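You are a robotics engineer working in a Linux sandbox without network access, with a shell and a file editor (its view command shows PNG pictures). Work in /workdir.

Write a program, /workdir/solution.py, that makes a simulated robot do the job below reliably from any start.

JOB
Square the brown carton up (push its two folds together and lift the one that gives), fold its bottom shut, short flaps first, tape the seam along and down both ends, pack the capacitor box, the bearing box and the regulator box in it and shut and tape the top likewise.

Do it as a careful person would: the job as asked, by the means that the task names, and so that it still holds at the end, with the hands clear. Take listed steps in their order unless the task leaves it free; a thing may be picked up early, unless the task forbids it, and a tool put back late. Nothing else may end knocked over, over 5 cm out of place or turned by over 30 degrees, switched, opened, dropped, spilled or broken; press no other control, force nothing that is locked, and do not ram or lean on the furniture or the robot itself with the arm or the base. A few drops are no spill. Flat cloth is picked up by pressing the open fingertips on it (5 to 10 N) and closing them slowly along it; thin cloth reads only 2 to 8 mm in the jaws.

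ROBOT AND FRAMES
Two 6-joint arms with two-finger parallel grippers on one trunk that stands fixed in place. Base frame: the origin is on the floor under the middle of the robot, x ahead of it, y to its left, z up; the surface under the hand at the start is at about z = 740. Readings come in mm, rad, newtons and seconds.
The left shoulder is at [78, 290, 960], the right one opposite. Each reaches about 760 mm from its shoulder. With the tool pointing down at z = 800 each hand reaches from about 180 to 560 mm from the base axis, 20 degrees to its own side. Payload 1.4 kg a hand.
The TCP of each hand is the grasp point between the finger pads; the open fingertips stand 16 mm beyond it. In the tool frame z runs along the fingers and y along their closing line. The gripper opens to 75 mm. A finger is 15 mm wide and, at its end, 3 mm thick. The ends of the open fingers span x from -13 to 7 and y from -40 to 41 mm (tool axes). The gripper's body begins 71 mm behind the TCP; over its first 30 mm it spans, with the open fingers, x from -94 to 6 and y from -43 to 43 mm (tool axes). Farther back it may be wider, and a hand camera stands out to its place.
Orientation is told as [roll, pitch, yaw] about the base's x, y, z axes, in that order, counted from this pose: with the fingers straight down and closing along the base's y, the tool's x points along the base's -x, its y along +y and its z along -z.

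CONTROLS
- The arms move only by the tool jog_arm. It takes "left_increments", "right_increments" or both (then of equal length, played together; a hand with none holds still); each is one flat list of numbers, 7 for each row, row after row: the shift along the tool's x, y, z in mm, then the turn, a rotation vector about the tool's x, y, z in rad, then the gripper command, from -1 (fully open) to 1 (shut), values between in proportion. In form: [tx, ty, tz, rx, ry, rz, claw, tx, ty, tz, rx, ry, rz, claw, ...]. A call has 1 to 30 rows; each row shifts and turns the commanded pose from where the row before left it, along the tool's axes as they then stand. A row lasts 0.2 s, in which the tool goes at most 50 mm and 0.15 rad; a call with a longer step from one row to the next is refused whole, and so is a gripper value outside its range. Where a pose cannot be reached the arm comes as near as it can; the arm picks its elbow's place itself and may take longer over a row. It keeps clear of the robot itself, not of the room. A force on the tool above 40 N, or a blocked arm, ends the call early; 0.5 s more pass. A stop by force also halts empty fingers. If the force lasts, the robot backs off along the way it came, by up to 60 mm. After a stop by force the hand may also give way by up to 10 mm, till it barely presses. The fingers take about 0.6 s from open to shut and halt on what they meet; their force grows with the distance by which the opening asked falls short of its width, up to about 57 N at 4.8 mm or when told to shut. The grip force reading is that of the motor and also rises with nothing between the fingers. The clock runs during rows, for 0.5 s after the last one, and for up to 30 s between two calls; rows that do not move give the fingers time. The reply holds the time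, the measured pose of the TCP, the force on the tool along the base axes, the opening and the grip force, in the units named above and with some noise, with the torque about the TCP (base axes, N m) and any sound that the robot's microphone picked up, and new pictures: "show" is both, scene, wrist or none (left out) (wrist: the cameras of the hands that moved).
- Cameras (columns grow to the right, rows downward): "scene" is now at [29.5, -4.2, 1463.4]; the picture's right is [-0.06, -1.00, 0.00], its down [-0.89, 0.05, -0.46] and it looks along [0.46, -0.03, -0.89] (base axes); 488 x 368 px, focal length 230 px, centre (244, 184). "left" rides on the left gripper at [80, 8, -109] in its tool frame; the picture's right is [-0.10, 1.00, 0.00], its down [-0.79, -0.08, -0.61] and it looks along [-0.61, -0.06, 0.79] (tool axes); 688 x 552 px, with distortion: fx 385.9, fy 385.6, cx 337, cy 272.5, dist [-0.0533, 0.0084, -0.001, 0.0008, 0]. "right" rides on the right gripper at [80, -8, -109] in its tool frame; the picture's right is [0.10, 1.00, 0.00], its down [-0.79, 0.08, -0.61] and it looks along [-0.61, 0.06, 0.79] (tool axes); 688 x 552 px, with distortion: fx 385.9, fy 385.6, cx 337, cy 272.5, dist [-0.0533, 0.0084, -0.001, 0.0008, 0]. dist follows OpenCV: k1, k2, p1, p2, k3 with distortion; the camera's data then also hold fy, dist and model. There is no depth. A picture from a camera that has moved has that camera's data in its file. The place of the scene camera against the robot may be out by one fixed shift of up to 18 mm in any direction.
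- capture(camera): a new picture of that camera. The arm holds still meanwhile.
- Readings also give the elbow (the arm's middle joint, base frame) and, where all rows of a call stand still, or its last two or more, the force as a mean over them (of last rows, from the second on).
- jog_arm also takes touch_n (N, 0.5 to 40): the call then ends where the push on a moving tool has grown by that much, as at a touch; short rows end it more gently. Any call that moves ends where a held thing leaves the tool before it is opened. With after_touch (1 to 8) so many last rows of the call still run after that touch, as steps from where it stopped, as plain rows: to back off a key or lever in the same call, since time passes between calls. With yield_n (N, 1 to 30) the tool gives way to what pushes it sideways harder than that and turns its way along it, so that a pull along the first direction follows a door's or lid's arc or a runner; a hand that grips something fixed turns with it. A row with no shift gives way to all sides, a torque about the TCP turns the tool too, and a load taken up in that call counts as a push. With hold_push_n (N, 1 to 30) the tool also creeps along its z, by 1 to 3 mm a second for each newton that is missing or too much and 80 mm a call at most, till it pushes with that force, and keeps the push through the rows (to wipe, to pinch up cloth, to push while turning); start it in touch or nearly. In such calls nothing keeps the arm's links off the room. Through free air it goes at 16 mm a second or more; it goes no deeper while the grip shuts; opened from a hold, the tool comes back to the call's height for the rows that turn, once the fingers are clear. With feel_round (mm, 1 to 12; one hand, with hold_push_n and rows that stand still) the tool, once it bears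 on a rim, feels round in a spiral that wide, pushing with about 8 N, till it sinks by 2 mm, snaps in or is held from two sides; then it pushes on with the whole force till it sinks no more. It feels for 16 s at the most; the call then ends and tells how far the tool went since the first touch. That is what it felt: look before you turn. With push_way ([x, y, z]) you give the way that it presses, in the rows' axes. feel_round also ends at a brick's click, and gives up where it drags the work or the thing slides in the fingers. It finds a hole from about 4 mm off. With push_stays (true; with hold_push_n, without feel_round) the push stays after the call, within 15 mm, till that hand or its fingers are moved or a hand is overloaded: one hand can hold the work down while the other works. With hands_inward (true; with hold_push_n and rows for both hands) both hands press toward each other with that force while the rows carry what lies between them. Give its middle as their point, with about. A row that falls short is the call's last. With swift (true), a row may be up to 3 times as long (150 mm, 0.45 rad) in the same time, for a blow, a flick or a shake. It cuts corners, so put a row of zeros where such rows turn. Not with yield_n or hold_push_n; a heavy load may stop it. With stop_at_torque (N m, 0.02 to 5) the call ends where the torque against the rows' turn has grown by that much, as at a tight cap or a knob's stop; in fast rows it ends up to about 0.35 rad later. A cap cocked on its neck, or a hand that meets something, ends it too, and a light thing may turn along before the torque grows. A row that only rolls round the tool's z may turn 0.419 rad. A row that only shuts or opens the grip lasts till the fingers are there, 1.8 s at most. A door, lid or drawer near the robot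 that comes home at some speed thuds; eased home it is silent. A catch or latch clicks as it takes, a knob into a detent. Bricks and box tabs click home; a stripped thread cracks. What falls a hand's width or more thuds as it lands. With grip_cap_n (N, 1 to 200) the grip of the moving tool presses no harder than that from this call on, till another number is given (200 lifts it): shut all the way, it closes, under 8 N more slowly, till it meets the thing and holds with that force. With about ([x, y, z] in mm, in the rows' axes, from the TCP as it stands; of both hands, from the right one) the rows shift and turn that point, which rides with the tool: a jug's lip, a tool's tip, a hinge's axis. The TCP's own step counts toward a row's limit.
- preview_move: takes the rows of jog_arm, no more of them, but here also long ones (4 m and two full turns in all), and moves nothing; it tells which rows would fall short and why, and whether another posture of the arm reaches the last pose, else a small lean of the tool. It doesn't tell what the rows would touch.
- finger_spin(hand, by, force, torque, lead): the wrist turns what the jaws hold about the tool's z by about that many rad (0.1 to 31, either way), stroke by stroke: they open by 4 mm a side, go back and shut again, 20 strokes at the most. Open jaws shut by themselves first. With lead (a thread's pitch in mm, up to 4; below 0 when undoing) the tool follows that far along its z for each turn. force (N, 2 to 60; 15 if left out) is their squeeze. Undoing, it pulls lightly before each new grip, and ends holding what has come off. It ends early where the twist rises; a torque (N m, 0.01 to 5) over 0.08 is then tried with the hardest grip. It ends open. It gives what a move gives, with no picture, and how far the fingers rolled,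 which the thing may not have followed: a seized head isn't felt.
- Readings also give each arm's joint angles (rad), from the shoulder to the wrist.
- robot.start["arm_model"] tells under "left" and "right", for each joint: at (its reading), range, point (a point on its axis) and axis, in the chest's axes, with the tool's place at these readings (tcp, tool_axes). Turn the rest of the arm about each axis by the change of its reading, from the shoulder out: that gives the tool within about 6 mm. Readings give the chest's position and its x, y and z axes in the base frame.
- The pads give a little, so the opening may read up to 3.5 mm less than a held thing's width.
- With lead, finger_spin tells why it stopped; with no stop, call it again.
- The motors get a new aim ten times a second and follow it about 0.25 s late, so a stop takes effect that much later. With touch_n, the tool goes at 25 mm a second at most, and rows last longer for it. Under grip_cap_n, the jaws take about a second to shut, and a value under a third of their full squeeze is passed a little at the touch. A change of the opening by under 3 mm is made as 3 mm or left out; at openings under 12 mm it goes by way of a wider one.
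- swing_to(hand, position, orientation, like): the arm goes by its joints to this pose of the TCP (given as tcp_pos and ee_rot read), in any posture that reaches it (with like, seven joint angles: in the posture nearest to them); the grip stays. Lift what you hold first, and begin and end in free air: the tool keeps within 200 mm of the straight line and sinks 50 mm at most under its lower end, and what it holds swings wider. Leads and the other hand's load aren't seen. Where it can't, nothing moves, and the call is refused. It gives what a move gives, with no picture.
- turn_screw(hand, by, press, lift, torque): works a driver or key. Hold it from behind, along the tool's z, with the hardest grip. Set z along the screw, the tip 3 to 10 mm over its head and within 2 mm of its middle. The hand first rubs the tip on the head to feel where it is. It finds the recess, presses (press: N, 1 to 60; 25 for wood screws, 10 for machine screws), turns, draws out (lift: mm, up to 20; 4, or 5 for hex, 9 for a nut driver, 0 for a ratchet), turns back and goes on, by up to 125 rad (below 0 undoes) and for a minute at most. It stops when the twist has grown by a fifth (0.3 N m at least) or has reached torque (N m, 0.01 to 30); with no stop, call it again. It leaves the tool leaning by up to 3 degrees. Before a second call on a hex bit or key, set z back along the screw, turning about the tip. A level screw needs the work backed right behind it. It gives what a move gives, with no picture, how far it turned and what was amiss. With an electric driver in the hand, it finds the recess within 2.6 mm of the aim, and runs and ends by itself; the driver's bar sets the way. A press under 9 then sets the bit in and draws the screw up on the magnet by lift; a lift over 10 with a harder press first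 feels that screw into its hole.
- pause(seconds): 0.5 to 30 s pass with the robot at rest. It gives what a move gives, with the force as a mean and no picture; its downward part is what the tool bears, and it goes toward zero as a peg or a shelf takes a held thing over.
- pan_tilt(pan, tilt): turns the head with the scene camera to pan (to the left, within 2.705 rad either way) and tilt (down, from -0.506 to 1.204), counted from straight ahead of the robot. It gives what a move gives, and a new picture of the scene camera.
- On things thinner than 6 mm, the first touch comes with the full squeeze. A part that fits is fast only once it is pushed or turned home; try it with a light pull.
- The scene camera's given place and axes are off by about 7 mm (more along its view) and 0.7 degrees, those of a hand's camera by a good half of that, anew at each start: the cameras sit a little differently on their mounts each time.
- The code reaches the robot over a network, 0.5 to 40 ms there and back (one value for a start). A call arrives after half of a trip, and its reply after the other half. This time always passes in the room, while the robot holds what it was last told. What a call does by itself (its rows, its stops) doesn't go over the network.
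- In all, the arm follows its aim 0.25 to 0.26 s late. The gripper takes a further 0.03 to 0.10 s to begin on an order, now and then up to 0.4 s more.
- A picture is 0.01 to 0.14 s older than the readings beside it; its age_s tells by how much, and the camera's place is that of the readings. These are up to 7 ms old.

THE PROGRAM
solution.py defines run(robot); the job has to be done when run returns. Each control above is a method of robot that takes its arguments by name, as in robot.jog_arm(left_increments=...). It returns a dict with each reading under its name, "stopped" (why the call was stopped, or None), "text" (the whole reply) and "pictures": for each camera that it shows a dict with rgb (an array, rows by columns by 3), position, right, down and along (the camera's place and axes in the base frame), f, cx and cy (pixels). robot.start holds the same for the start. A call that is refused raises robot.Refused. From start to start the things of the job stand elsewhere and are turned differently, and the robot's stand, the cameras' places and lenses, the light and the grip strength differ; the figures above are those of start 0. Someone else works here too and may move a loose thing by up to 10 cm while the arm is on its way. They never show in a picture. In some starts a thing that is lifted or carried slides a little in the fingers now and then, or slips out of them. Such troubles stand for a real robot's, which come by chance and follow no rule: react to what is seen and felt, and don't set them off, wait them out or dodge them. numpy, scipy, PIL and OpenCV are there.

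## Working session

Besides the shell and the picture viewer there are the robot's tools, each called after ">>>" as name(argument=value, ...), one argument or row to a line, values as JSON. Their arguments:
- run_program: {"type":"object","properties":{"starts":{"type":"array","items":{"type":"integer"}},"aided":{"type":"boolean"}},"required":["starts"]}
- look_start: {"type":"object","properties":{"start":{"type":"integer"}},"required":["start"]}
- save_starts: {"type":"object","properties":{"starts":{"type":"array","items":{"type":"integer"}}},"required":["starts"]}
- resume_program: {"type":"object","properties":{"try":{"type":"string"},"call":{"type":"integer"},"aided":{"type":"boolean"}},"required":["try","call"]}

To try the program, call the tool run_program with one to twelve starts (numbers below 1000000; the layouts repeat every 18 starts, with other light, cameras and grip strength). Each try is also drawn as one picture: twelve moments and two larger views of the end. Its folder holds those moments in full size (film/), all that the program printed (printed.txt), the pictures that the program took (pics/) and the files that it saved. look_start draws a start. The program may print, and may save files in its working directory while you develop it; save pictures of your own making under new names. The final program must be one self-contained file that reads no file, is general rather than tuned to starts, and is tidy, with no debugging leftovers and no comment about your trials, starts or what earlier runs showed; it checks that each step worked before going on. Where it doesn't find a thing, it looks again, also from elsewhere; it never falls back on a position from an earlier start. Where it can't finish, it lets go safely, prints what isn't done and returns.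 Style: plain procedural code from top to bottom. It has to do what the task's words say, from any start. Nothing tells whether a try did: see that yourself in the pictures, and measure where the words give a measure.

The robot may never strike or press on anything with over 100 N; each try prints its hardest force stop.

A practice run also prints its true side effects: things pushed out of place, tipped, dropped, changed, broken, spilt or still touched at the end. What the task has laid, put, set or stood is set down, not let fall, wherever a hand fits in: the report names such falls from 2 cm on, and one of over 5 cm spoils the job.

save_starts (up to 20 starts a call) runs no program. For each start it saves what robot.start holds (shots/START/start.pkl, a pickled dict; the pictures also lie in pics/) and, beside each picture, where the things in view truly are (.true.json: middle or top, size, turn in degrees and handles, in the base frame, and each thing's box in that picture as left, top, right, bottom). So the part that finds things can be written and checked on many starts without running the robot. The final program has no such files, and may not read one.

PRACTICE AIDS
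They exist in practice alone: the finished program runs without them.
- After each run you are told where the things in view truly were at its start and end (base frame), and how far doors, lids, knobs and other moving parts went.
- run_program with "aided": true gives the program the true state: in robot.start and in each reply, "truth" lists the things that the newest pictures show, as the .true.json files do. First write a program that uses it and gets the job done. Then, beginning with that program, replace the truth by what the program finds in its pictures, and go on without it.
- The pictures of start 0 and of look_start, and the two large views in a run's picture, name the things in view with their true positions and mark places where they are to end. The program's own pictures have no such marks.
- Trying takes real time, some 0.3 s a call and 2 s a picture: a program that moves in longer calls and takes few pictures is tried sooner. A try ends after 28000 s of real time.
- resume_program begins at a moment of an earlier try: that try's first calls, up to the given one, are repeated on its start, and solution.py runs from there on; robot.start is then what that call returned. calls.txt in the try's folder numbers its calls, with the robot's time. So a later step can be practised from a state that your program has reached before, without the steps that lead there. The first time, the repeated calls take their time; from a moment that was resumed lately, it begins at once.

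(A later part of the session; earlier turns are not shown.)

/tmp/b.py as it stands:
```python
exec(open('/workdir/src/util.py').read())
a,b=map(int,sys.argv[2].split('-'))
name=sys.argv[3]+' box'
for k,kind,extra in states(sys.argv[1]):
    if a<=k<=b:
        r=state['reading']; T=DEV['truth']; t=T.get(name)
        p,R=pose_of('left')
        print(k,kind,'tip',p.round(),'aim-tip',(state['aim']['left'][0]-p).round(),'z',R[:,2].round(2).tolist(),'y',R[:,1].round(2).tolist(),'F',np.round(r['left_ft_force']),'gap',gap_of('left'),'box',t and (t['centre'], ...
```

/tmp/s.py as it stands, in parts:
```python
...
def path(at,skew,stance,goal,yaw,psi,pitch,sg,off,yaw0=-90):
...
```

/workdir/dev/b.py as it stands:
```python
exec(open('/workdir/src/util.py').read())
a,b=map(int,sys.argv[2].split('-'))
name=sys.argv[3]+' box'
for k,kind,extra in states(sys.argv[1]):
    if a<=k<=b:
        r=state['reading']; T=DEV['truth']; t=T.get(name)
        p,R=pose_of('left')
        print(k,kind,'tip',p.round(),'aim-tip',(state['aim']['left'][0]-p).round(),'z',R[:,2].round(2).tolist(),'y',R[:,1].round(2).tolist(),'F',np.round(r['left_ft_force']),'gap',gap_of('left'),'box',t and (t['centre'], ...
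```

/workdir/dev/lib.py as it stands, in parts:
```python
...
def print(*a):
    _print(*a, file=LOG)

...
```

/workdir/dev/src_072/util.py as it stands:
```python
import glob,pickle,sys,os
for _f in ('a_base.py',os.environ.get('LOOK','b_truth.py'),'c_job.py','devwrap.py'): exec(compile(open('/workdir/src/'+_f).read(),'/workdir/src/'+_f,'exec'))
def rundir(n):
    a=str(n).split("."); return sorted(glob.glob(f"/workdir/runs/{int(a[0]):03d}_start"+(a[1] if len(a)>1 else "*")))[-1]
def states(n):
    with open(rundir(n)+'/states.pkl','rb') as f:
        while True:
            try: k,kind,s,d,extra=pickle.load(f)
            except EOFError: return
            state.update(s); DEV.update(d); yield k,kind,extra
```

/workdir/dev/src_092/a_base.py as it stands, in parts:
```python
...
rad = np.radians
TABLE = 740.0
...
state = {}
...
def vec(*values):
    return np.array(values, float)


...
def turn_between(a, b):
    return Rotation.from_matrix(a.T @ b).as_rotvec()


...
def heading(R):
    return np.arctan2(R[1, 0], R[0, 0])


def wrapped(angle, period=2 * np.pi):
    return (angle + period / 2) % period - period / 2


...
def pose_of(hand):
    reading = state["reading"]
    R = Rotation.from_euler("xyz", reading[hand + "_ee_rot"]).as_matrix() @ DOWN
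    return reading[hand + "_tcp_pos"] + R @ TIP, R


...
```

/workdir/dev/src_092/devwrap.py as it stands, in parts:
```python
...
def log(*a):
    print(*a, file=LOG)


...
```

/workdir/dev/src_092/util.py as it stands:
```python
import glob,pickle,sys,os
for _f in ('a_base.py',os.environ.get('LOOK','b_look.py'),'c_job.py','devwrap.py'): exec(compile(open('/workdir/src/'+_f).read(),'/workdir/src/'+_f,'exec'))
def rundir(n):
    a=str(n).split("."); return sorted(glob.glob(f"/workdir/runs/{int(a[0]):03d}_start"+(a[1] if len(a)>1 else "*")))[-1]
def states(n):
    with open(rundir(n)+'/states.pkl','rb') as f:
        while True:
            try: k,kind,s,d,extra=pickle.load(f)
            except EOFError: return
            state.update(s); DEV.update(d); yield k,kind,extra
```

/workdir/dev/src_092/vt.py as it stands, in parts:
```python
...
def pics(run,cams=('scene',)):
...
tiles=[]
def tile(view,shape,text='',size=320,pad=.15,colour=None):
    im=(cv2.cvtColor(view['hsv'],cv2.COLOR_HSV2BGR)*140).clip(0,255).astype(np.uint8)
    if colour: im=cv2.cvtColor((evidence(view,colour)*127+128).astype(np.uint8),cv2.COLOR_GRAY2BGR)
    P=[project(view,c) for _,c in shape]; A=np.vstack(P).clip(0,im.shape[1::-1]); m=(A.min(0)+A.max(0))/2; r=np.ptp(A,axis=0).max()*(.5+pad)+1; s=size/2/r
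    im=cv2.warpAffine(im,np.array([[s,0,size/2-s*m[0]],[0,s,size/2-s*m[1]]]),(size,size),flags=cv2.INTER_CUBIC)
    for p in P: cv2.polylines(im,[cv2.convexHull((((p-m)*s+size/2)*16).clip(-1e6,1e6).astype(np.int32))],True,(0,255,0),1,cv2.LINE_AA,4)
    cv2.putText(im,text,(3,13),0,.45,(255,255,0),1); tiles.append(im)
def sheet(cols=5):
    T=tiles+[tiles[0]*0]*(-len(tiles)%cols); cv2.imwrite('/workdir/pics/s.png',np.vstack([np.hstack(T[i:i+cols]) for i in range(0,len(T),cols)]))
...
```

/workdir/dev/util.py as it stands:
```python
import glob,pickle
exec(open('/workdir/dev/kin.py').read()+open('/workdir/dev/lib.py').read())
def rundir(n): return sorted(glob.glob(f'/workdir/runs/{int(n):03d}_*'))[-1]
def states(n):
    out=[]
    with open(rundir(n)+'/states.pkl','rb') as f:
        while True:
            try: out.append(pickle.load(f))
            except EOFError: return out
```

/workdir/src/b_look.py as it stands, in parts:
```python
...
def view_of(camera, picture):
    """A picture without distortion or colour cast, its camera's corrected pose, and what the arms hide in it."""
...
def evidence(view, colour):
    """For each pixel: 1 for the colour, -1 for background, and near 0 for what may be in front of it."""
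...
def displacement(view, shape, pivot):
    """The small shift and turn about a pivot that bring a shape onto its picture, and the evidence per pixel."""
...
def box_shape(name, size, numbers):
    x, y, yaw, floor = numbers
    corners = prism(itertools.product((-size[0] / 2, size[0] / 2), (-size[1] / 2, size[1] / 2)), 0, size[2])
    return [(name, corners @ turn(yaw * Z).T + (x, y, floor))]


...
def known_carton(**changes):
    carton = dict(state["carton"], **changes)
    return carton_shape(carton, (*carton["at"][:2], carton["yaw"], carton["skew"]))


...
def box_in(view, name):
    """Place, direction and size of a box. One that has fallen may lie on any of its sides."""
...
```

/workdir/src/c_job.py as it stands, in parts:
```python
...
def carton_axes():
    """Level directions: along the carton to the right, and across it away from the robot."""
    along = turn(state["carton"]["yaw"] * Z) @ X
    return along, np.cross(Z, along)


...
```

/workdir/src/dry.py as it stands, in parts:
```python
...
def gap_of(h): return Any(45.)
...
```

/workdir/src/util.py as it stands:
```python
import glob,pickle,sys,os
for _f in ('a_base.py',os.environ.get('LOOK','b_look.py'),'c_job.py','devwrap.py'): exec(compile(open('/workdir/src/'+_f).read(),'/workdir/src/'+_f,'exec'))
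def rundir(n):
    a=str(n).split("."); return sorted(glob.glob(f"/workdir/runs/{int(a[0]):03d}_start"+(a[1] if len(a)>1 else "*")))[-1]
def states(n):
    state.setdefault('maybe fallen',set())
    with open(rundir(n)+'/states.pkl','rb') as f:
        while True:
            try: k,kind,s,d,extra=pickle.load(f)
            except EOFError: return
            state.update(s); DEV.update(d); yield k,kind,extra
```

```bash
cd /workdir; cat > /tmp/v2.py <<'E'
exec(open('/workdir/src/vt.py').read())
import pickle
D=pickle.load(open('/tmp/press.pkl','rb'))
def down(v):
    h,w=v['hidden'].shape; u,r=np.meshgrid((np.arange(w)-v['centre'][0])/v['f'],(np.arange(h)-v['centre'][1])/v['f'])
    return -(v['axes'][2,0]*u+v['axes'][2,1]*r+v['axes'][2,2])/np.sqrt(1+u*u+r*r)
def res(s,t,al,ac): 
    w=np.degrees(turn_between(np.eye(3),t)); return '%4.0f %3.0f r%4.0f'%(s@ac,s[2],w@al)
for d in D:
    v=d['view']; v['hsv']=v['hsv'].astype(np.float32); state['carton']=d['carton']; al,ac=carton_axes(); piv=d['pose'][0]
    sh=known_carton(); line=f"{d['run']:6} {d['k']:4}"
    e=evidence(v,'card').copy(); dn=down(v)
    for wgt in (1,0.3,0.1):
        v['evidence']['card']=np.where((e>0)&(dn<0.33),e*wgt,e).astype(np.float32)
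        s,t,share=displacement(v,sh,piv); line+=' | '+res(s,t,al,ac)
    print(line)
    v['hsv']=None; v['evidence']={}
E
time python3 /tmp/v2.py
```

```text
89.54   219 |   -2  11 r   6 |   -6   7 r   6 |   -4   7 r   6
89.54   475 |   -2   8 r  -1 |   -2   9 r  -1 |   -3   8 r  -0
89.62   217 |    4  -4 r   2 |    3  -4 r   2 |    4  -3 r   2
89.62   474 |    3  -5 r   2 |    4  -4 r   2 |    4  -4 r   2
89.63   174 |    2   2 r   0 |    2   3 r   1 |    2   9 r   3
89.63   473 |    2   4 r  -0 |    1   4 r   0 |    2   4 r   0
89.64   175 |   -2   1 r  -6 |   -2   3 r  -5 |   -2   3 r  -5
89.64   451 |   -5   3 r  -5 |   -6   3 r  -4 |   -5   3 r  -5
89.66   206 |    3  -7 r  -1 |    2  -7 r  -1 |    2  -6 r  -1
89.66   464 |    7  -6 r  -2 |    7  -6 r  -3 |    7  -6 r  -2
93.4    225 |    2  10 r   1 |   -0   9 r   2 |    1   8 r   2
93.67   204 |   -9  12 r  -1 |   -9  11 r  -1 |   -4   7 r  -2
93.67   467 |   -5  12 r  -3 |   -4  12 r  -4 |   -4  11 r  -4
93.68   203 |   -5  10 r  -3 |   -3   9 r  -4 |   -3   8 r  -4
93.68   460 |   -5  11 r  -4 |   -4  11 r  -5 |   -5  11 r  -4
93.69   201 |   -7  12 r  -3 |   -7  11 r  -3 |   -5   8 r  -3
93.69   458 |   -5  11 r  -4 |   -5  11 r  -4 |   -5  11 r  -4
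93.70   175 |    1  -5 r  -0 |    1  -5 r   0 |    1  -4 r   0
93.70   432 |    1  -7 r  -0 |    1  -7 r  -1 |    2  -7 r  -1
93.71   167 |   -7  18 r  -0 |   -5  17 r   2 |   -4  12 r   1
93.71   674 |   -7  16 r  -4 |   -6  15 r  -4 |   -5  15 r  -4
93.72   180 |    4   7 r   1 |    3   6 r   2 |    2   6 r   2
93.72   457 |   -0   4 r   1 |   -0   4 r   1 |    0   4 r   1
93.73   228 |    4  -2 r  -1 |    2  -0 r  -0 |    2   0 r  -0
93.73   499 |    3  -0 r  -1 |    3  -0 r  -1 |    3  -0 r  -1
93.74   173 |    5   0 r   0 |    3   2 r   1 |    2   2 r   2
93.74   433 |    5  -1 r  -3 |    5  -1 r  -2 |    5  -0 r  -2
95.4    176 |    1  10 r   2 |    1  10 r   2 |    2  10 r   2
95.4    451 |   -1  10 r   1 |    0  10 r   1 |    1  10 r   0
95.65   223 |    2  23 r -13 |   -8  14 r  -6 |   -8   9 r  -6
95.65   241 |   -0  20 r -11 |  -10  13 r  -4 |  -11  10 r  -3
95.65   282 |   -1  21 r -12 |  -10  14 r  -5 |   -9  10 r  -5
95.71   168 |   -7  20 r   0 |   -5  17 r   3 |   -5  13 r   3
95.75   226 |    3  -2 r   1 |    4  -2 r   1 |    3  -2 r   1
95.75   492 |    3  -1 r   1 |    4  -1 r   1 |    3  -1 r   1
95.76   175 |    3   9 r   3 |   -1   9 r   5 |   -0   9 r   4
95.76   469 |    1   9 r   3 |    3   9 r   2 |    1   9 r   3
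95.77   197 |    2   8 r   1 |    3   8 r   1 |    3   8 r   1
95.77   471 |    0  10 r  -0 |    0  10 r  -0 |    1  10 r  -0
95.78   176 |   -8  12 r  -3 |   -8  11 r  -3 |   -5  11 r  -3
95.78   444 |   -4   9 r  -7 |   -3  10 r  -7 |   -3  10 r  -7
95.79   206 |   -9   4 r   3 |   -6   5 r   2 |   -2   6 r   2
95.79   475 |   -3   6 r  -1 |   -2   6 r  -1 |   -2   6 r  -2
95.80   200 |    5  -7 r   2 |    4  -7 r   2 |    4  -6 r   2
95.80   486 |    6  -7 r   2 |    6  -7 r   2 |    6  -7 r   2
95.81   228 |    3   7 r   0 |    3   7 r   1 |    2   7 r   1
real	0m15.102s
user	0m15.042s
sys	0m0.203s
```

```bash
cd /workdir; sed -n '/^def fold_short_flap(/,/^def flap_pinch/p' src/c_job.py; cat > /tmp/c2.py <<'E'
exec(open('/workdir/src/vt.py').read())
import glob
def down(v):
    h,w=v['hidden'].shape; u,r=np.meshgrid((np.arange(w)-v['centre'][0])/v['f'],(np.arange(h)-v['centre'][1])/v['f'])
    return -(v['axes'][2,0]*u+v['axes'][2,1]*r+v['axes'][2,2])
for d in sorted(glob.glob('/workdir/runs/095_*')):
    run=os.path.basename(d).replace('_start','.').lstrip('0')
    ks=[int(l.split()[0]) for l in open(d+'/log.txt') if 'offset carton' in l]
    for k,c,p in pics(run,('left','right')):
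        if k in ks and gap_of(c)<5:
            v=view_of(c,p); sh=known_carton(); line=f"{run:6} {k:4} {c[0]}"
            e=evidence(v,'card').copy(); dn=down(v)
            for wgt in (1,0.3):
                v['evidence']['card']=np.where((e>0)&(dn<0.35),e*wgt,e).astype(np.float32)
                s,t,share=displacement(v,sh,pose_of(c)[0]); line+=' | %s %s %.2f'%(s.round().astype(int).tolist(),np.degrees(turn_between(np.eye(3),t)).round().astype(int).tolist(),share)
            print(line.replace(',',''))
E
python3 /tmp/c2.py
```

```text
def fold_short_flap(holder, pusher, tilt):
    """One hand holds the carton; the other pushes the short flap on its side as far past shut as it goes."""
    pinch = hold_near_flap(holder)
    carton, (along, across) = state["carton"], carton_axes()
    out, loose = SIDE[holder] * along, not carton["floor"] and carton["flaps"]["right"] < LOCKING_FOLD
    hinge = long_hinge(-1) + (LENGTH + BOARD) / 2 * out + (WIDTH + BOARD) / 2 * across - BOARD * Z

    # A loose carton is pushed close to the held wall, so that the flap folds before the walls skew.
    def push(angle):
        outward = blend(out, Z, max(angle, 0))
        tip = hinge + PUSH_RADIUS * (np.cos(rad(max(angle, 0))) * Z - np.sin(rad(angle)) * out) + 4 * outward
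        nearer = np.interp(angle, (25, 65, 120), (20 + 19 * loose, 20, 8))
        facing = blend(out, -across, np.interp(angle, (25, 65), (8 * loose, 0)))
        return tip - nearer * across, axes(blend(-Z, -facing, np.interp(angle, (10, 100, 165), (45, 33, 3))), facing)

    # The long flap is held leaning outward, or it would bar the short one.
    def hold(force):
        R = turn(rad(tilt) * along)
        return loaded(holder, (pinch[0] + 48 * (R @ Z - Z), R @ pinch[1]), force)

    move({pusher: route(pusher, shifted(push(-60), 40 * out + 10 * Z)) + [push(-55)], holder: [hold(-4 * Z)]})
    hinge += carton_offset(pusher)[0]
    reach = hinge - pose_of(holder)[0]
    move({pusher: [push(-10)]}, step=12, opening=45)
    angle, force, radial, stalls = -5.0, 1.5, 0.0, 0
    while angle < 175 and stalls < (1 if angle > 145 else 5):
        goal = min(angle + 14, 185)
        press = force * blend(out, Z, max(angle, 0))
        state["opening"][pusher] = np.interp(goal, (50, 85), (45, 15))
        move({pusher: [loaded(pusher, push(goal), radial * blend(Z, -out, angle) - press)],
              holder: [hold(0.8 * press * (1, 1, 0) - 4 * Z)]}, step=12)
        hinge[:2] = (pose_of(holder)[0] + reach)[:2]
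        arm = pose_of(pusher)[0] - 4 * blend(out, Z, max(angle, 0)) - hinge
        reached = 90 - np.degrees(np.arctan2(arm[2], -arm @ out))
        note("F %.1f %.1f angle %.0f r %.0f" % (force, radial, reached, np.hypot(arm @ out, arm[2])))
        force = np.clip(force + 0.1 * (goal + 3 - reached), 0, 10)
        radial = np.clip(0.7 * radial + 0.15 * (PUSH_RADIUS - np.hypot(arm @ out, arm[2])), -3, 3)
        angle, stalls = max(angle, reached), (stalls + 1) * (reached < angle + 3)
    note("folded", pusher, round(angle), tilt)
    back = [push(a) for a in np.linspace(angle, min(angle, 75), 4)]
    move({pusher: back + [shifted(push(min(angle, 60)), 30 * Z + 60 * out)], holder: [hold(-2 * Z)]}, step=25)
    move({holder: [pinch]})
    grip(holder, 45)
    move({holder: [shifted(pinch, 65 * Z)]})
    step_aside("left", "right")
    carton["flaps"][pusher] = min(max(carton["flaps"][pusher], KEPT_FOLD * angle), 90)


def fold_short_flaps():
    """Folds the right short flap till it holds the carton square, then both far enough past shut to stay level."""
    flaps = state["carton"]["flaps"]
    for tilt in (5, 5, 5, 9, 9, 9, 12):
        holder, pusher = ("left", "right") if flaps["right"] < max(LOCKING_FOLD, flaps["left"]) else ("right", "left")
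        if flaps[pusher] < 83:
            fold_short_flap(holder, pusher, tilt)
            look_at_carton()
            if abs(state["carton"]["skew"] - np.pi / 2) > rad(13):
                flaps.update(left=0.0, right=10.0)
    require(min(flaps["left"], flaps["right"]) > 77, "a short flap does not stay folded")


def flap_pinch(side, depth, radius, angle):
```

```bash
cd /workdir; sed -i "s/if k in ks and gap_of(c)<5:/if k in ks and len(state['holding'])==1 and c not in state['holding'] and 'gun in hand' not in state:/" /tmp/c2.py; python3 /tmp/c2.py
```

```text
95.4     80 r | [-5 12 3] [2 -4 5] 0.90 | [-5 14 0] [2 -3 4] 0.66
95.4    113 l | [-2 2 -6] [3 -5 0] 0.94 | [0 2 -6] [4 -5 -1] 0.73
```

```bash
cd /workdir; sed -i "s/ and 'gun in hand' not in state:/ and min(gap_of(h) for h in state['holding'])<5:/" /tmp/c2.py; python3 /tmp/c2.py
```

```text
95.4     80 r | [-5 12 3] [2 -4 5] 0.90 | [-5 14 0] [2 -3 4] 0.66
95.4    113 l | [-2 2 -6] [3 -5 0] 0.94 | [0 2 -6] [4 -5 -1] 0.73
95.4    367 r | [1 8 3] [4 -2 -2] 0.84 | [3 9 2] [4 -2 -1] 0.57
95.4    396 l | [0 1 -3] [4 -5 -1] 0.94 | [0 0 -4] [4 -5 -1] 0.74
95.65    81 r | [-3 9 -5] [-4 -3 5] 0.93 | [-2 9 -5] [-4 -3 6] 0.70
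95.65   104 r | [-10 6 -4] [-3 -3 10] 0.92 | [-8 6 -4] [-3 -2 11] 0.70
95.65   137 l | [1 -6 -2] [-2 -3 -4] 0.92 | [1 -7 -2] [-1 -3 -4] 0.69
95.71    71 r | [-13 12 -2] [0 0 11] 0.88 | [-12 12 -4] [0 1 12] 0.66
95.71   103 l | [-2 -1 -4] [1 -5 -4] 0.95 | [-1 -2 -4] [2 -5 -4] 0.72
95.75    80 r | [-5 6 2] [-2 -1 7] 0.96 | [-5 6 1] [-2 -1 6] 0.71
95.75   104 r | [-5 1 0] [-2 -1 4] 0.96 | [-4 1 -1] [-2 -1 4] 0.71
95.75   134 l | [-1 1 -5] [1 -3 -3] 0.92 | [-1 0 -5] [2 -2 -3] 0.72
95.75   163 r | [-6 -1 0] [0 -1 3] 0.95 | [-5 0 0] [-1 -1 3] 0.75
95.75   409 r | [-2 2 1] [-1 1 0] 0.93 | [-2 3 1] [-1 1 0] 0.69
95.75   438 l | [4 -1 -4] [2 -2 -2] 0.94 | [2 -3 -4] [2 -2 0] 0.73
95.76    80 r | [-6 12 2] [2 -3 7] 0.89 | [-6 14 -2] [2 -3 6] 0.66
95.76   113 l | [4 -4 -8] [3 -5 0] 0.94 | [4 -4 -9] [3 -5 0] 0.73
95.76   386 r | [0 8 -2] [4 0 -1] 0.86 | [2 12 -1] [2 0 -1] 0.62
95.76   415 l | [2 -6 -6] [4 -5 1] 0.94 | [4 -6 -7] [4 -5 1] 0.74
95.77    71 r | [-3 14 0] [1 -8 3] 0.91 | [-2 14 -2] [2 -8 3] 0.65
95.77   103 l | [3 -5 -5] [1 -4 0] 0.92 | [4 -5 -6] [1 -4 0] 0.70
95.77   132 r | [3 10 0] [4 -7 1] 0.91 | [3 10 0] [4 -7 1] 0.69
95.77   387 r | [2 9 1] [3 -7 1] 0.85 | [3 11 1] [2 -7 1] 0.59
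95.77   417 l | [4 -8 -5] [1 -4 -1] 0.92 | [4 -8 -6] [1 -5 -1] 0.71
95.78    81 r | [-2 10 1] [-1 -4 7] 0.94 | [-2 10 -2] [-1 -4 7] 0.69
95.78   114 l | [-1 -2 -3] [-1 1 -1] 0.94 | [-1 -2 -4] [0 1 -2] 0.71
95.78   362 r | [0 9 -1] [1 -2 0] 0.91 | [1 10 -2] [0 -2 1] 0.66
95.78   390 l | [2 -4 -4] [0 1 0] 0.95 | [1 -5 -4] [0 1 1] 0.73
95.79    81 r | [-4 9 3] [-2 -6 4] 0.94 | [-1 9 1] [-1 -5 4] 0.68
95.79   113 l | [0 -6 -5] [1 -2 -3] 0.91 | [1 -5 -5] [2 -2 -3] 0.70
95.79   142 r | [3 9 -1] [0 -5 2] 0.96 | [3 8 -1] [0 -5 2] 0.74
95.79   391 r | [2 8 1] [0 -5 0] 0.89 | [3 9 2] [0 -5 1] 0.64
95.79   420 l | [0 -6 -6] [0 -1 -1] 0.92 | [0 -7 -6] [1 -2 -2] 0.71
95.80    80 r | [-8 4 2] [0 1 8] 0.95 | [-8 4 1] [0 1 8] 0.70
95.80   110 l | [-8 6 -4] [2 0 -6] 0.92 | [-7 4 -5] [3 1 -6] 0.72
95.80   138 r | [-8 1 1] [2 0 6] 0.92 | [-7 2 -1] [1 0 6] 0.74
95.80   405 r | [-2 4 0] [0 4 -1] 0.94 | [-2 4 0] [0 4 -1] 0.69
95.80   433 l | [-3 3 -4] [3 3 -2] 0.92 | [-3 2 -5] [3 3 -1] 0.74
95.81   110 r | [-1 5 5] [2 -2 2] 0.93 | [-1 7 2] [3 -2 2] 0.66
95.81   133 r | [0 7 1] [3 -1 2] 0.93 | [1 6 0] [3 -1 3] 0.66
95.81   165 l | [-3 -2 -2] [-1 -4 -2] 0.94 | [0 -2 -2] [-1 -4 -3] 0.70
```

```bash
cd /workdir; cat > /tmp/v3.py <<'E'
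exec(open('/workdir/src/vt.py').read())
import pickle
D=pickle.load(open('/tmp/pack.pkl','rb'))
for d in D:
    if d['run'] in ('95.71','95.81'):
        v=d['view']; v['hsv']=v['hsv'].astype(np.float32); state['carton']=d['carton']; al,ac=carton_axes(); piv=d['pose'][0]
        sh=known_carton()
        s,t,share=displacement(v,sh,piv)
        tile(v,[(co,piv+s+(x-piv)@t.T) for co,x in sh],f"{d['run']} {d['k']} {s.round()} {np.degrees(turn_between(np.eye(3),t)).round()}",size=500,pad=0)
        print(d['run'],d['k'],piv.round(),d['pose'][1][:,2].round(2),d['carton']['at'].round(),np.degrees(d['carton']['yaw']).round(),d['true'][0].round(),np.degrees(heading(d['true'][1])).round())
tiles[:]=tiles[:9]
sheet(3)
E
python3 /tmp/v3.py
```

```text
95.71 271 [359. -18. 929.] [ 0.  -0.1 -1. ] [358. -13. 740.] -87.0 [356. -10. 792.] -87.0
95.71 289 [359. -19. 957.] [ 0.1 -0.1 -1. ] [357. -15. 740.] -87.0 [363. -10. 792.] -87.0
95.71 327 [364. -19. 917.] [ 0.  -0.1 -1. ] [366. -12. 740.] -87.0 [363. -10. 792.] -87.0
95.71 372 [374. -15. 814.] [ 0. -0. -1.] [375.  -9. 740.] -91.0 [373.  -7. 792.] -91.0
95.81 329 [354. -13. 930.] [ 0.1 -0.1 -1. ] [355.  -7. 740.] -88.0 [356.  -7. 792.] -89.0
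95.81 346 [355. -11. 956.] [ 0.1 -0.1 -1. ] [358.  -9. 740.] -88.0 [358.  -7. 792.] -88.0
95.81 361 [356. -17. 921.] [ 0.  -0.1 -1. ] [357.  -9. 740.] -88.0 [358.  -7. 792.] -88.0
95.81 377 [358. -13. 946.] [ 0.1 -0.1 -1. ] [360. -10. 740.] -88.0 [360.   4. 792.] -92.0
95.81 391 [356.  -3. 938.] [ 0.  -0.1 -1. ] [359.   3. 740.] -93.0 [360.   4. 792.] -92.0
95.81 440 [358.  -6. 937.] [ 0.1 -0.1 -1. ] [359.   1. 740.] -92.0 [360.   4. 792.] -92.0
95.81 488 [356.  -2. 940.] [ 0.  -0.1 -1. ] [358.   3. 740.] -93.0 [360.   4. 792.] -92.0
```

View /workdir/pics/s.png

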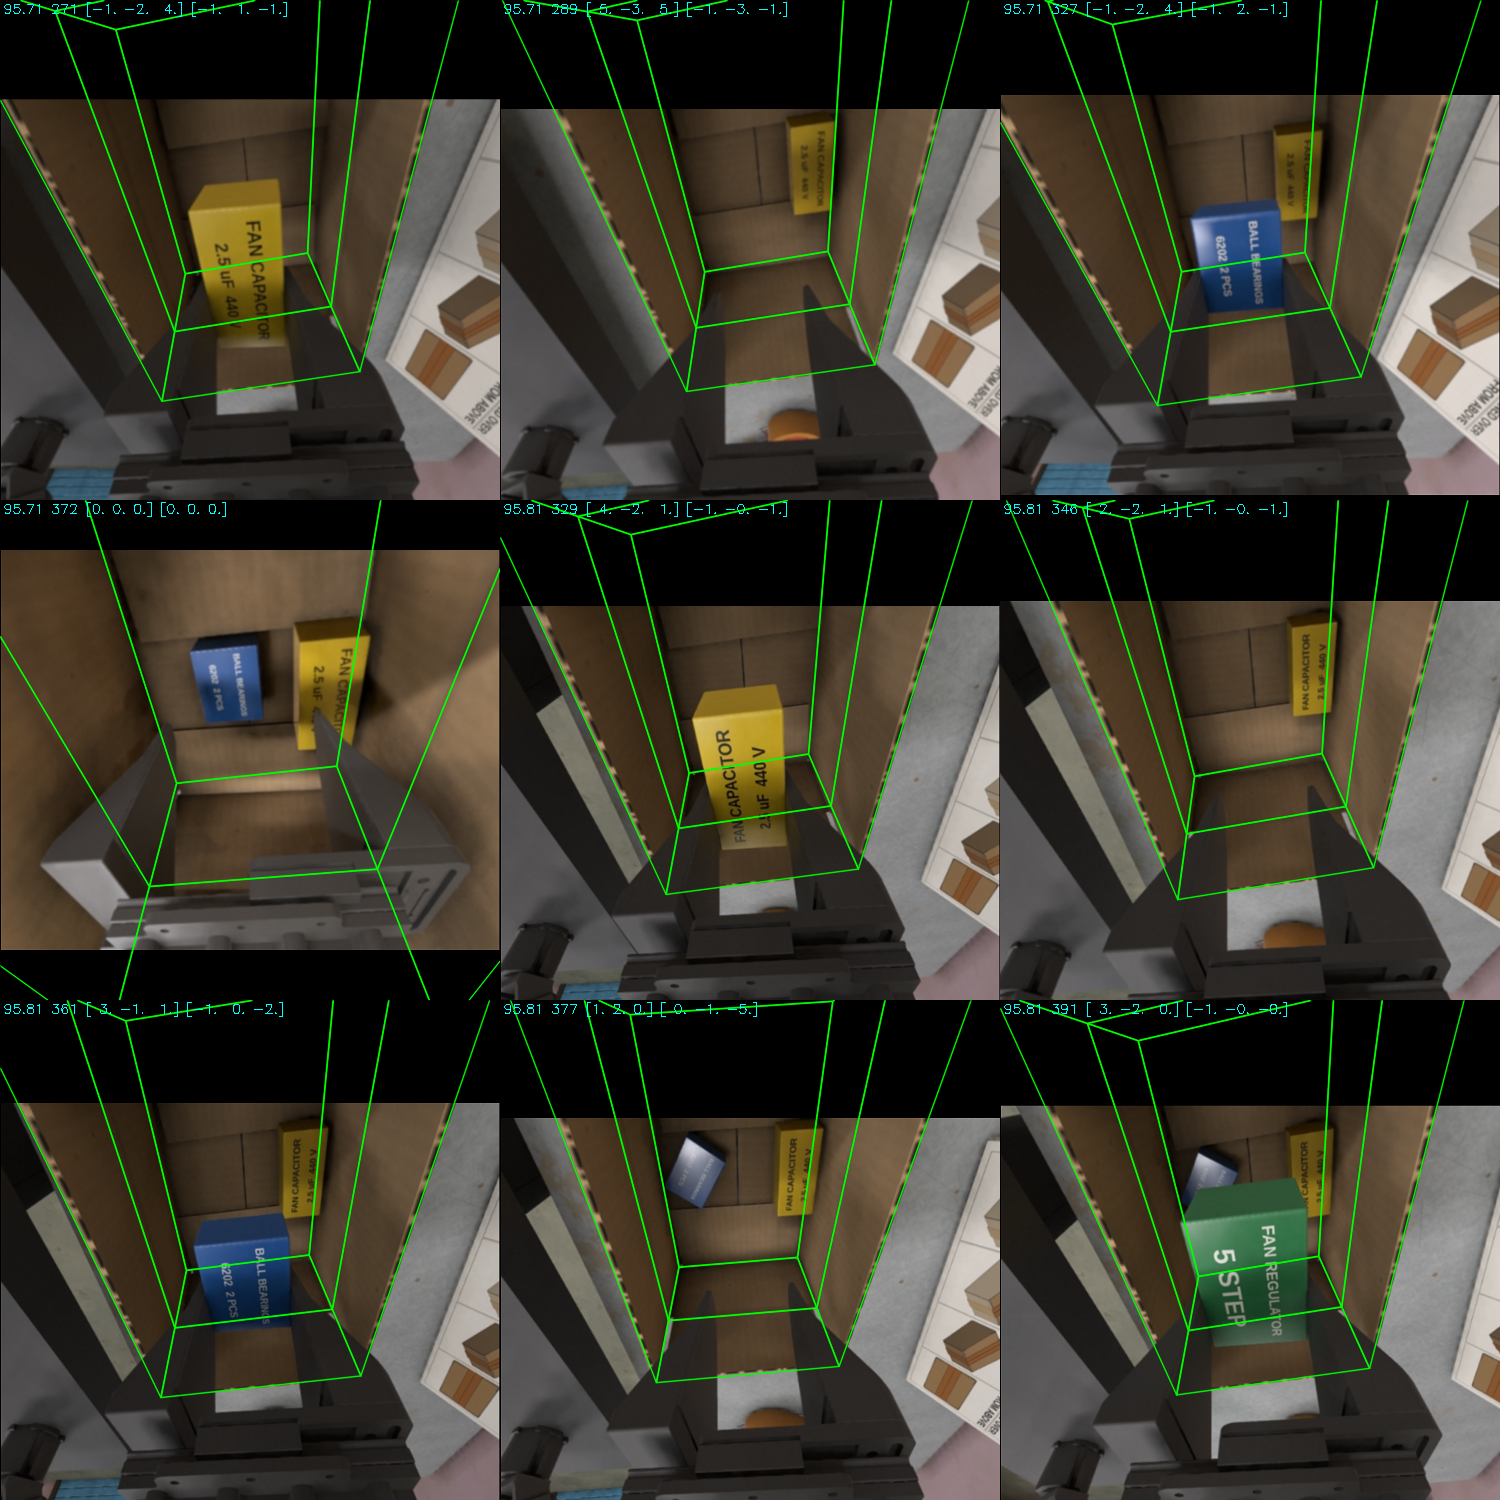

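```bash
cd /workdir; ./l 095.71 | sed -n '/pack the capacitor/,$p' | cut -c1-200 | head -40; python3 /tmp/b.py 95.71 328-348 bearing | cut -c1-200 | sed 's/jog_arm //; s/\. / /g; s/  */ /g; s/est None//'; grep -i "leant" runs/095_start71/*.txt | cut -c1-250 | head
```

```text
 257 == pack the capacitor box t=414 real=420 | w=88 bl=97 [356 -10 792] yaw -87
 266 held capacitor box [0 -1 0]
 271 offset carton left [-1 -2 4] [-1 1 -1] 0.74 [356 -10]
 277 down [4.5 -6 10.2] | w=88 [356 -10 792] yaw -87 cap [-4 -23 -22] 1/2
 283 down [7 -8.8 15.9] | w=88 [359 -10 792] yaw -88 cap [-4 -28 -19] 2/3
 286 spread | w=88 [363 -10 792] yaw -87 cap [-4 -28 -48] 2/3
 290 == pack the bearing box t=451 real=447 | w=88 [363 -10 792] yaw -87 cap [-3 -28 -48] 2/3
 299 held bearing box [2 -2 0]
 ## 300 ['stopped in row 2 (left hand): the held thing left the tool; the commanded pose is now the measured one']
 302 !! what was held slipped out of the fingers | w=88 [363 -10 792] yaw -87 cap [-4 -28 -48] 2/3
 322 held bearing box [-1 0 0]
 327 offset carton left [-1 -2 4] [-1 2 -1] 0.68 [363 -10]
 330 down [3.3 -2.5 12 ] | w=88 [363 -10 792] yaw -87 cap [-4 -28 -48] 2/3 bea [-10 -29 10] 1/10
 ## 336 ['the left forearm leant on something, up to 5 N']
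 336 down [8.6 -9.1 18 ] | w=88 [364 -10 792] yaw -88 cap [-3 -28 -48] 2/3 bea [-9 -34 10] 3/0
 ## 337 ['the left forearm leant on something, up to 4 N']
 ## 339 ['the left forearm leant on something, up to 5 N']
 339 down [5.8 -8.8 19.2] | w=88 tf=-2 [368 -7 792] yaw -90 cap [-3 -28 -50] 3/3 bea [-9 -34 9] 3/0
 ## 340 ['the left forearm leant on something, up to 4 N']
 343 down [0.5 -2.6 24.8] | w=88 [368 -7 792] yaw -90 cap [-3 -28 -50] 3/3 bea [-9 -34 9] 3/0
 ## 347 ['the left forearm leant on something, up to 5 N']
 347 down [3.9 -5.8 19.4] | w=88 [373 -7 793] yaw -91 cap [-3 -29 -51] 3/3 bea [-10 -35 10] 3/0
 ## 348 ['the left forearm leant on something, up to 5 N']
 348 !! the fingers find no room in the carton | w=88 [373 -7 792] yaw -91 cap [-3 -28 -51] 3/3 bea [-9 -34 10] 3/0
 359 share bearing box 0 | w=88 [373 -7 792] yaw -91 cap [-3 -28 -51] 3/3 bea [-9 -34 10] 3/0
 v bearing box 359 unseen
 360 share bearing box 0 | w=88 [373 -7 792] yaw -91 cap [-3 -28 -51] 3/3 bea [-9 -34 10] 3/0
 v bearing box 360 unseen
 362 share bearing box 0 | w=88 [373 -7 792] yaw -91 cap [-3 -28 -51] 3/3 bea [-9 -34 10] 3/0
 v bearing box 362 unseen
 364 share bearing box 0 | w=88 [373 -7 792] yaw -91 cap [-3 -28 -51] 3/3 bea [-9 -34 10] 3/0
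 v bearing box 364 unseen
 366 share bearing box 0 | w=88 [373 -7 792] yaw -91 cap [-3 -28 -51] 3/3 bea [-9 -34 10] 3/0
 v bearing box 366 unseen
 368 share bearing box 0 | w=88 [373 -7 792] yaw -91 cap [-3 -28 -51] 3/3 bea [-9 -34 10] 3/0
 v bearing box 368 unseen
 v bearing box 370 f386 [9 -11 88] (50, 40, 28)
 v bearing box 372 f386 [1 -17 -2] (50, 40, 28)
 374 !! the bearing box was missed | w=88 [374 -7 792] yaw -91 cap [-3 -28 -51] 3/3 bea [-7 -34 21] 1/0
require:319 < take_hold:297 < take_box:763 < clear_work_place:813 < pack_box:1513 < attempt:1588 RuntimeError('the bearing box was missed')
328 tip [358 -17 841.] aim-tip [ 8 0 81.] z [-0.01, 0.01, -1.0] y [1.0, 0.05, -0.01] F [ 1 -2 -1.] gap 39.8 box ([358.0, 4.0, 834.0], -85.0, 9)  [0.88, 0.87, 0.0, 1.06, 1.22, 1.
329 tip [351 -19 803.] aim-tip [ 6 -1 44.] z [-0.0, -0.01, -1.0] y [1.0, 0.05, -0.0] F [ 3 -2 -2.] gap 39.8 box ([352.0, 3.0, 795.0], -85.0, 10)  [0.89, 0.88, 0.0, 1.22, 1.04, 1.
330 tip [353 -23 769.] aim-tip [-3 2 33.] z [0.01, -0.02, -1.0] y [1.0, 0.05, 0.01] F [ 0 -0 3.] gap 39.8 box ([353.0, 0.0, 763.0], -86.0, 10)  [0.89, 0.92, 0.0, 1.26, 0.94, 1.
331 tip [355 -25 768.] aim-tip [ -5 5 -13.] z [0.02, -0.03, -1.0] y [1.0, 0.05, 0.02] F [-1 0 2.] gap 57.8 box ([353.0, -1.0, 758.0], -84.0, 0)  [0.89, 0.92, 0.0, 1.26, 0.92,
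332 tip [348 -16 785.] aim-tip [ 2 -5 -30.] z [-0.01, 0.02, -1.0] y [1.0, 0.05, -0.01] F [-1 -1 -2.] gap 57.8 box ([353.0, -1.0, 758.0], -84.0, 0)  [0.89, 0.91, 0.0, 1.23, 1.02
333 tip [350 -17 790.] aim-tip [ 0 -3 5.] z [-0.01, 0.01, -1.0] y [1.0, 0.05, -0.01] F [ 1 -0 -1.] gap 0.0 box ([353.0, -1.0, 758.0], -84.0, 0)  [0.89, 0.9, 0.0, 1.22, 1.03, 1.5
334 tip [380 -19 799.] aim-tip [-31 -1 -4.] z [0.0, -0.01, -1.0] y [1.0, 0.05, 0.0] F [-5 4 -1.] gap 0.0 box ([353.0, -1.0, 758.0], -84.0, 0)  [0.84, 0.97, 0.0, 1.06, 1.11, 1.
335 tip [381 -19 798.] aim-tip [-1 1 -2.] z [0.01, -0.01, -1.0] y [1.0, 0.05, 0.0] F [ 1 -1 -0.] gap 0.0 box ([353.0, -1.0, 758.0], -84.0, 0)  [0.84, 0.97, 0.0, 1.06, 1.1, 1.57,
336 tip [389 -28 769.] aim-tip [-8 9 24.] z [0.03, -0.04, -1.0] y [1.0, 0.06, 0.03] F [-1 0 2.] gap 0.0 box ([354.0, -1.0, 758.0], -85.0, 0)  [0.84, 1.01, 0.0, 1.1, 0.98, 1.57
337 tip [379 -15 783.] aim-tip [ 2 -4 -37.] z [-0.02, 0.02, -1.0] y [1.0, 0.06, -0.01] F [-2 2 -1.] gap 0.0 box ([354.0, -1.0, 758.0], -85.0, 0)  [0.84, 1.0, 0.0, 1.06, 1.1, 1
338 tip [389 -19 796.] aim-tip [-8 1 -3.] z [0.0, -0.0, -1.0] y [1.0, 0.05, 0.0] F [-0 2 0.] gap 0.0 box ([354.0, -1.0, 758.0], -85.0, 0)  [0.83, 1.0, 0.0, 1.0, 1.13, 1.57, -0
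339 tip [395 -27 770.] aim-tip [-6 9 26.] z [0.03, -0.03, -1.0] y [1.0, 0.05, 0.02] F [-2 2 4.] gap 0.0 box ([359.0, 2.0, 758.0], -87.0, 0)  [0.83, 1.04, 0.0, 1.03, 1.03, 1.57
340 tip [385 -15 785.] aim-tip [ 4 -3 -36.] z [-0.02, 0.02, -1.0] y [1.0, 0.05, -0.02] F [-0 0 -1.] gap 0.0 box ([359.0, 2.0, 758.0], -87.0, 0)  [0.83, 1.03, 0.0, 1.0, 1.14, 1
341 tip [375 -18 794.] aim-tip [15 -0 2.] z [-0.01, 0.01, -1.0] y [1.0, 0.05, -0.01] F [ 4 -3 0.] gap 0.0 box ([359.0, 2.0, 758.0], -87.0, 0)  [0.85, 0.97, 0.0, 1.08, 1.1, 1.57
342 tip [372 -17 793.] aim-tip [ 1 -1 3.] z [-0.01, 0.01, -1.0] y [1.0, 0.05, -0.01] F [ 3 -4 -2.] gap 0.0 box ([359.0, 2.0, 758.0], -87.0, 0)  [0.86, 0.97, 0.0, 1.08, 1.1, 1.57
343 tip [373 -22 776.] aim-tip [-2 1 22.] z [0.01, -0.01, -1.0] y [1.0, 0.05, 0.01] F [0 0 7.] gap 0.0 box ([359.0, 2.0, 758.0], -87.0, 0)  [0.86, 0.98, 0.0, 1.14, 1.01, 1.57, -
344 tip [369 -14 788.] aim-tip [ 2 -6 -37.] z [-0.02, 0.02, -1.0] y [1.0, 0.05, -0.02] F [-3 2 -1.] gap 0.0 box ([359.0, 2.0, 758.0], -87.0, 0)  [0.86, 0.97, 0.0, 1.11, 1.09, 
345 tip [397 -19 803.] aim-tip [-26 -1 -5.] z [0.01, -0.01, -1.0] y [1.0, 0.05, 0.01] F [-5 5 1.] gap 0.0 box ([359.0, 2.0, 758.0], -87.0, 0)  [0.82, 1.01, 0.0, 0.96, 1.16, 1
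346 tip [397 -17 796.] aim-tip [ 1 -0 0.] z [0.0, -0.0, -1.0] y [1.0, 0.05, 0.0] F [-1 1 1.] gap 0.0 box ([359.0, 2.0, 758.0], -87.0, 0)  [0.82, 1.03, 0.0, 0.96, 1.15, 1.57, -
347 tip [402 -23 770.] aim-tip [-3 7 19.] z [0.02, -0.02, -1.0] y [1.0, 0.05, 0.02] F [-4 2 5.] gap 0.0 box ([363.0, 3.0, 758.0], -88.0, 0)  [0.82, 1.06, 0.0, 1.0, 1.05, 1.57,
348 tip [394 -14 782.] aim-tip [ 4 -2 -40.] z [-0.02, 0.01, -1.0] y [1.0, 0.05, -0.01] F [-3 2 -1.] gap 0.0 box ([363.0, 2.0, 758.0], -88.0, 0)  [0.82, 1.05, 0.0, 0.96, 1.14, 
runs/095_start71/log.txt:  ## 336 ['the left forearm leant on something, up to 5 N']
runs/095_start71/log.txt:  ## 337 ['the left forearm leant on something, up to 4 N']
runs/095_start71/log.txt:  ## 339 ['the left forearm leant on something, up to 5 N']
runs/095_start71/log.txt:  ## 340 ['the left forearm leant on something, up to 4 N']
runs/095_start71/log.txt:  ## 347 ['the left forearm leant on something, up to 5 N']
runs/095_start71/log.txt:  ## 348 ['the left forearm leant on something, up to 5 N']
```

```bash
cd /workdir; for r in 093 095; do ./l $r | awk '/^####/{printf "\n%s ",substr($2,10)} /== pack/{printf " |%s ",substr($5,1,3)} / down \[/{match($0,/down \[[^]]*\]/); s=substr($0,RSTART+6,RLENGTH-7); split(s,a," "); printf "(%d,%d,%d)",a[1],a[2],a[3]} /leant/{printf "*"} / spread /{n=split($0,b," (cap|bea) "); printf " %s",b[n]}'; done; echo
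```

```text
4  |cap (3,-4,3) [-3 -26 15] 1/82 |bea (0,-1,34)(0,-2,33)(0,-1,33)(2,-6,33)(0,1,33)(2,-3,33)
65 
67  |cap (1,-3,8) [-4 -26 -48] -1/6 |bea *(3,-6,5) [-5 -34 45] -9/0 |reg (2,-2,4)
68  |cap (2,-3,4)* [-3 -27 -51] 5/0 |bea (4,-7,7)** [-2 -34 45] -7/0 |reg (1,0,2)
69  |cap (3,-4,4) [-5 -28 -47] -4/3 |bea (4,-7,8) [-5 -34 45] -5/0 |reg (1,-2,5)
70  |cap (-2,-5,3) [-5 -28 -52] -6/3 |bea (0,-2,2) [12 -34 48] 2/0 |reg (1,-1,6)
71  |cap (5,-5,8) [-4 -28 -49] 0/3 |bea (4,-9,6) [-9 -34 31] -89/0 |reg (1,-1,24)(0,-2,23)(2,-5,24)(0,-3,31)(4,-6,23)(2,-2,21)(0,-1,19)(2,-5,21)(0,-3,27)(3,-3,18)
72  |cap (0,0,5) [-8 -28 -55] 3/3 |bea (4,-6,4) [-1 -34 48] 1/0 |reg (0,-2,4)
73  |cap (0,0,3) [3 -28 -40] 25/3 |bea (-1,-3,3) [6 -34 50] 90/0 |reg (0,0,5)
74  |cap (1,-1,7) [-4 -28 -49] 5/3 |bea (1,-4,0) [3 -34 47] -2/0 |reg (2,-2,1)
4  |cap (2,-2,8)(5,-8,14) [-7 -28 -39] 1/3 |bea (5,-7,6)*(9,-9,13)*** [4 -34 47] -1/0 |reg (1,-1,5)
65 
71  |cap (4,-6,10)(7,-8,15) [-4 -28 -48] 2/3 |bea (3,-2,12)*(8,-9,18)**(5,-8,19)*(0,-2,24)*(3,-5,19)*
75  |cap (1,0,4)(0,-4,10) [0 -27 -47] 6/6 |bea (3,-6,3)(5,-6,8)* [8 -34 49] 1/0 |reg (0,0,1)
76  |cap (2,-1,6)(4,-5,31)(4,-7,13) [-4 -28 -43] 0/90 |bea (2,-3,5)*(8,-8,14)** [-3 -34 41] -25/1 |reg (1,-5,21)(1,-4,14)
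77  |cap (2,-2,6)(5,-7,15) [-3 -28 -49] 3/4 |bea (4,-6,8)*(8,-9,15)* [-4 -34 46] -13/0 |reg (1,-1,3)
78  |cap (0,0,2)(3,-7,13)* [-4 -28 -51] 3/3 |bea (5,-6,5)(6,-7,11)* [-4 -34 44] -16/0 |reg (0,0,0)
79  |cap (1,-3,4)(5,-7,13) [-4 -28 -45] -1/4 |bea (5,-7,7)(10,-8,14)* [1 -34 47] 2/0 |reg (2,-2,4)
80  |cap (-1,-6,4)(2,-3,9) [16 -28 -48] -4/4 |bea (0,-2,3)(6,-5,3) [12 -33 51] -1/4 |reg (0,0,3)
81  |cap (2,-2,3)(4,-6,13) [-4 -28 -53] 1/3 |bea (4,-6,5)(8,-9,12)* [-3 -34 40] -31/0 |reg (3,-3,22)(0,0,28)(4,-6,19)(1,-2,26)(3,-3,18)(2,-3,22)(1,-4,18)(2,-4,22)(0,3,27)(3,-4,19)(1,-2,22)(0,-4,17)(2,-3,22)(0,3,27)(3,-4,19)
```

```bash
cd /workdir; cat > /tmp/v4.py <<'E'
exec(open('/workdir/src/vt.py').read())
import pickle
D=pickle.load(open('/tmp/pack.pkl','rb'))
state['table']=np.float32([[200,-700],[700,-700],[700,500],[200,500]]); state['maybe fallen']=set()
for d in D:
    if d['pose'][0][2]>943 and d['packed']==['capacitor box'] and d['run'][:2] in ('95','93'):
        v=d['view']; v['hsv']=v['hsv'].astype(np.float32); state['carton']=d['carton']; al,ac=carton_axes(); B=vec(al,ac)
        line=f"{d['run']} {d['k']}"; sh=[]
        for n in ('capacitor box','bearing box'):
            s=box_in(v,n); t=d['truth'][n]
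            if s: line+=' | %s err %s yaw %.0f'%(n[:3],(B@(s[0]-t['centre'])).round(),np.degrees(wrapped(s[1]-rad(t['yaw']),np.pi))); sh+=box_shape(n,s[2],(*s[0][:2],s[1],TABLE))
            else: line+=' | none'
        print(line); tile(v,sh,line[:10],size=300,pad=.4)
sheet(5)
E
python3 /tmp/v4.py
```

```text
  0 share bearing box 0.24
93.67 352 | cap err [21. -0.] yaw 0 | none
  0 share bearing box -0.04
93.68 346 | cap err [17.  0.] yaw 5 | none
  0 share bearing box 0.37
93.69 343 | cap err [22.  0.] yaw 3 | bea err [23. -6.] yaw 4
93.70 320 | cap err [-18.  -1.] yaw 2 | bea err [-14.  -3.] yaw 3
93.71 321 | cap err [26. 12.] yaw -2 | bea err [18.  7.] yaw -2
93.72 341 | cap err [19. 13.] yaw -4 | bea err [ 7. 10.] yaw -3
  0 share bearing box 0.47
93.73 385 | cap err [ -3. -15.] yaw 0 | bea err [  8. -17.] yaw 0
  0 share bearing box 0.2
93.74 318 | cap err [-3. -7.] yaw 1 | none
95.4 334 | cap err [24. 18.] yaw -3 | bea err [12. 10.] yaw -2
  0 share bearing box 0.38
95.75 376 | cap err [1. 6.] yaw -1 | bea err [ 1. -1.] yaw 79
  0 share bearing box 0.15
95.76 349 | cap err [25. 22.] yaw -3 | none
95.77 355 | cap err [24. 13.] yaw -3 | bea err [16.  9.] yaw -2
  0 share bearing box 0.19
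95.78 329 | cap err [11. -3.] yaw 5 | none
  0 share bearing box 0.25
95.79 357 | cap err [13.  3.] yaw -1 | bea err [24. -3.] yaw 76
  0 share bearing box 0.0
95.80 349 | cap err [-20.   4.] yaw 1 | none
  0 share bearing box -0.32
95.81 377 | cap err [16.  7.] yaw -3 | none
```

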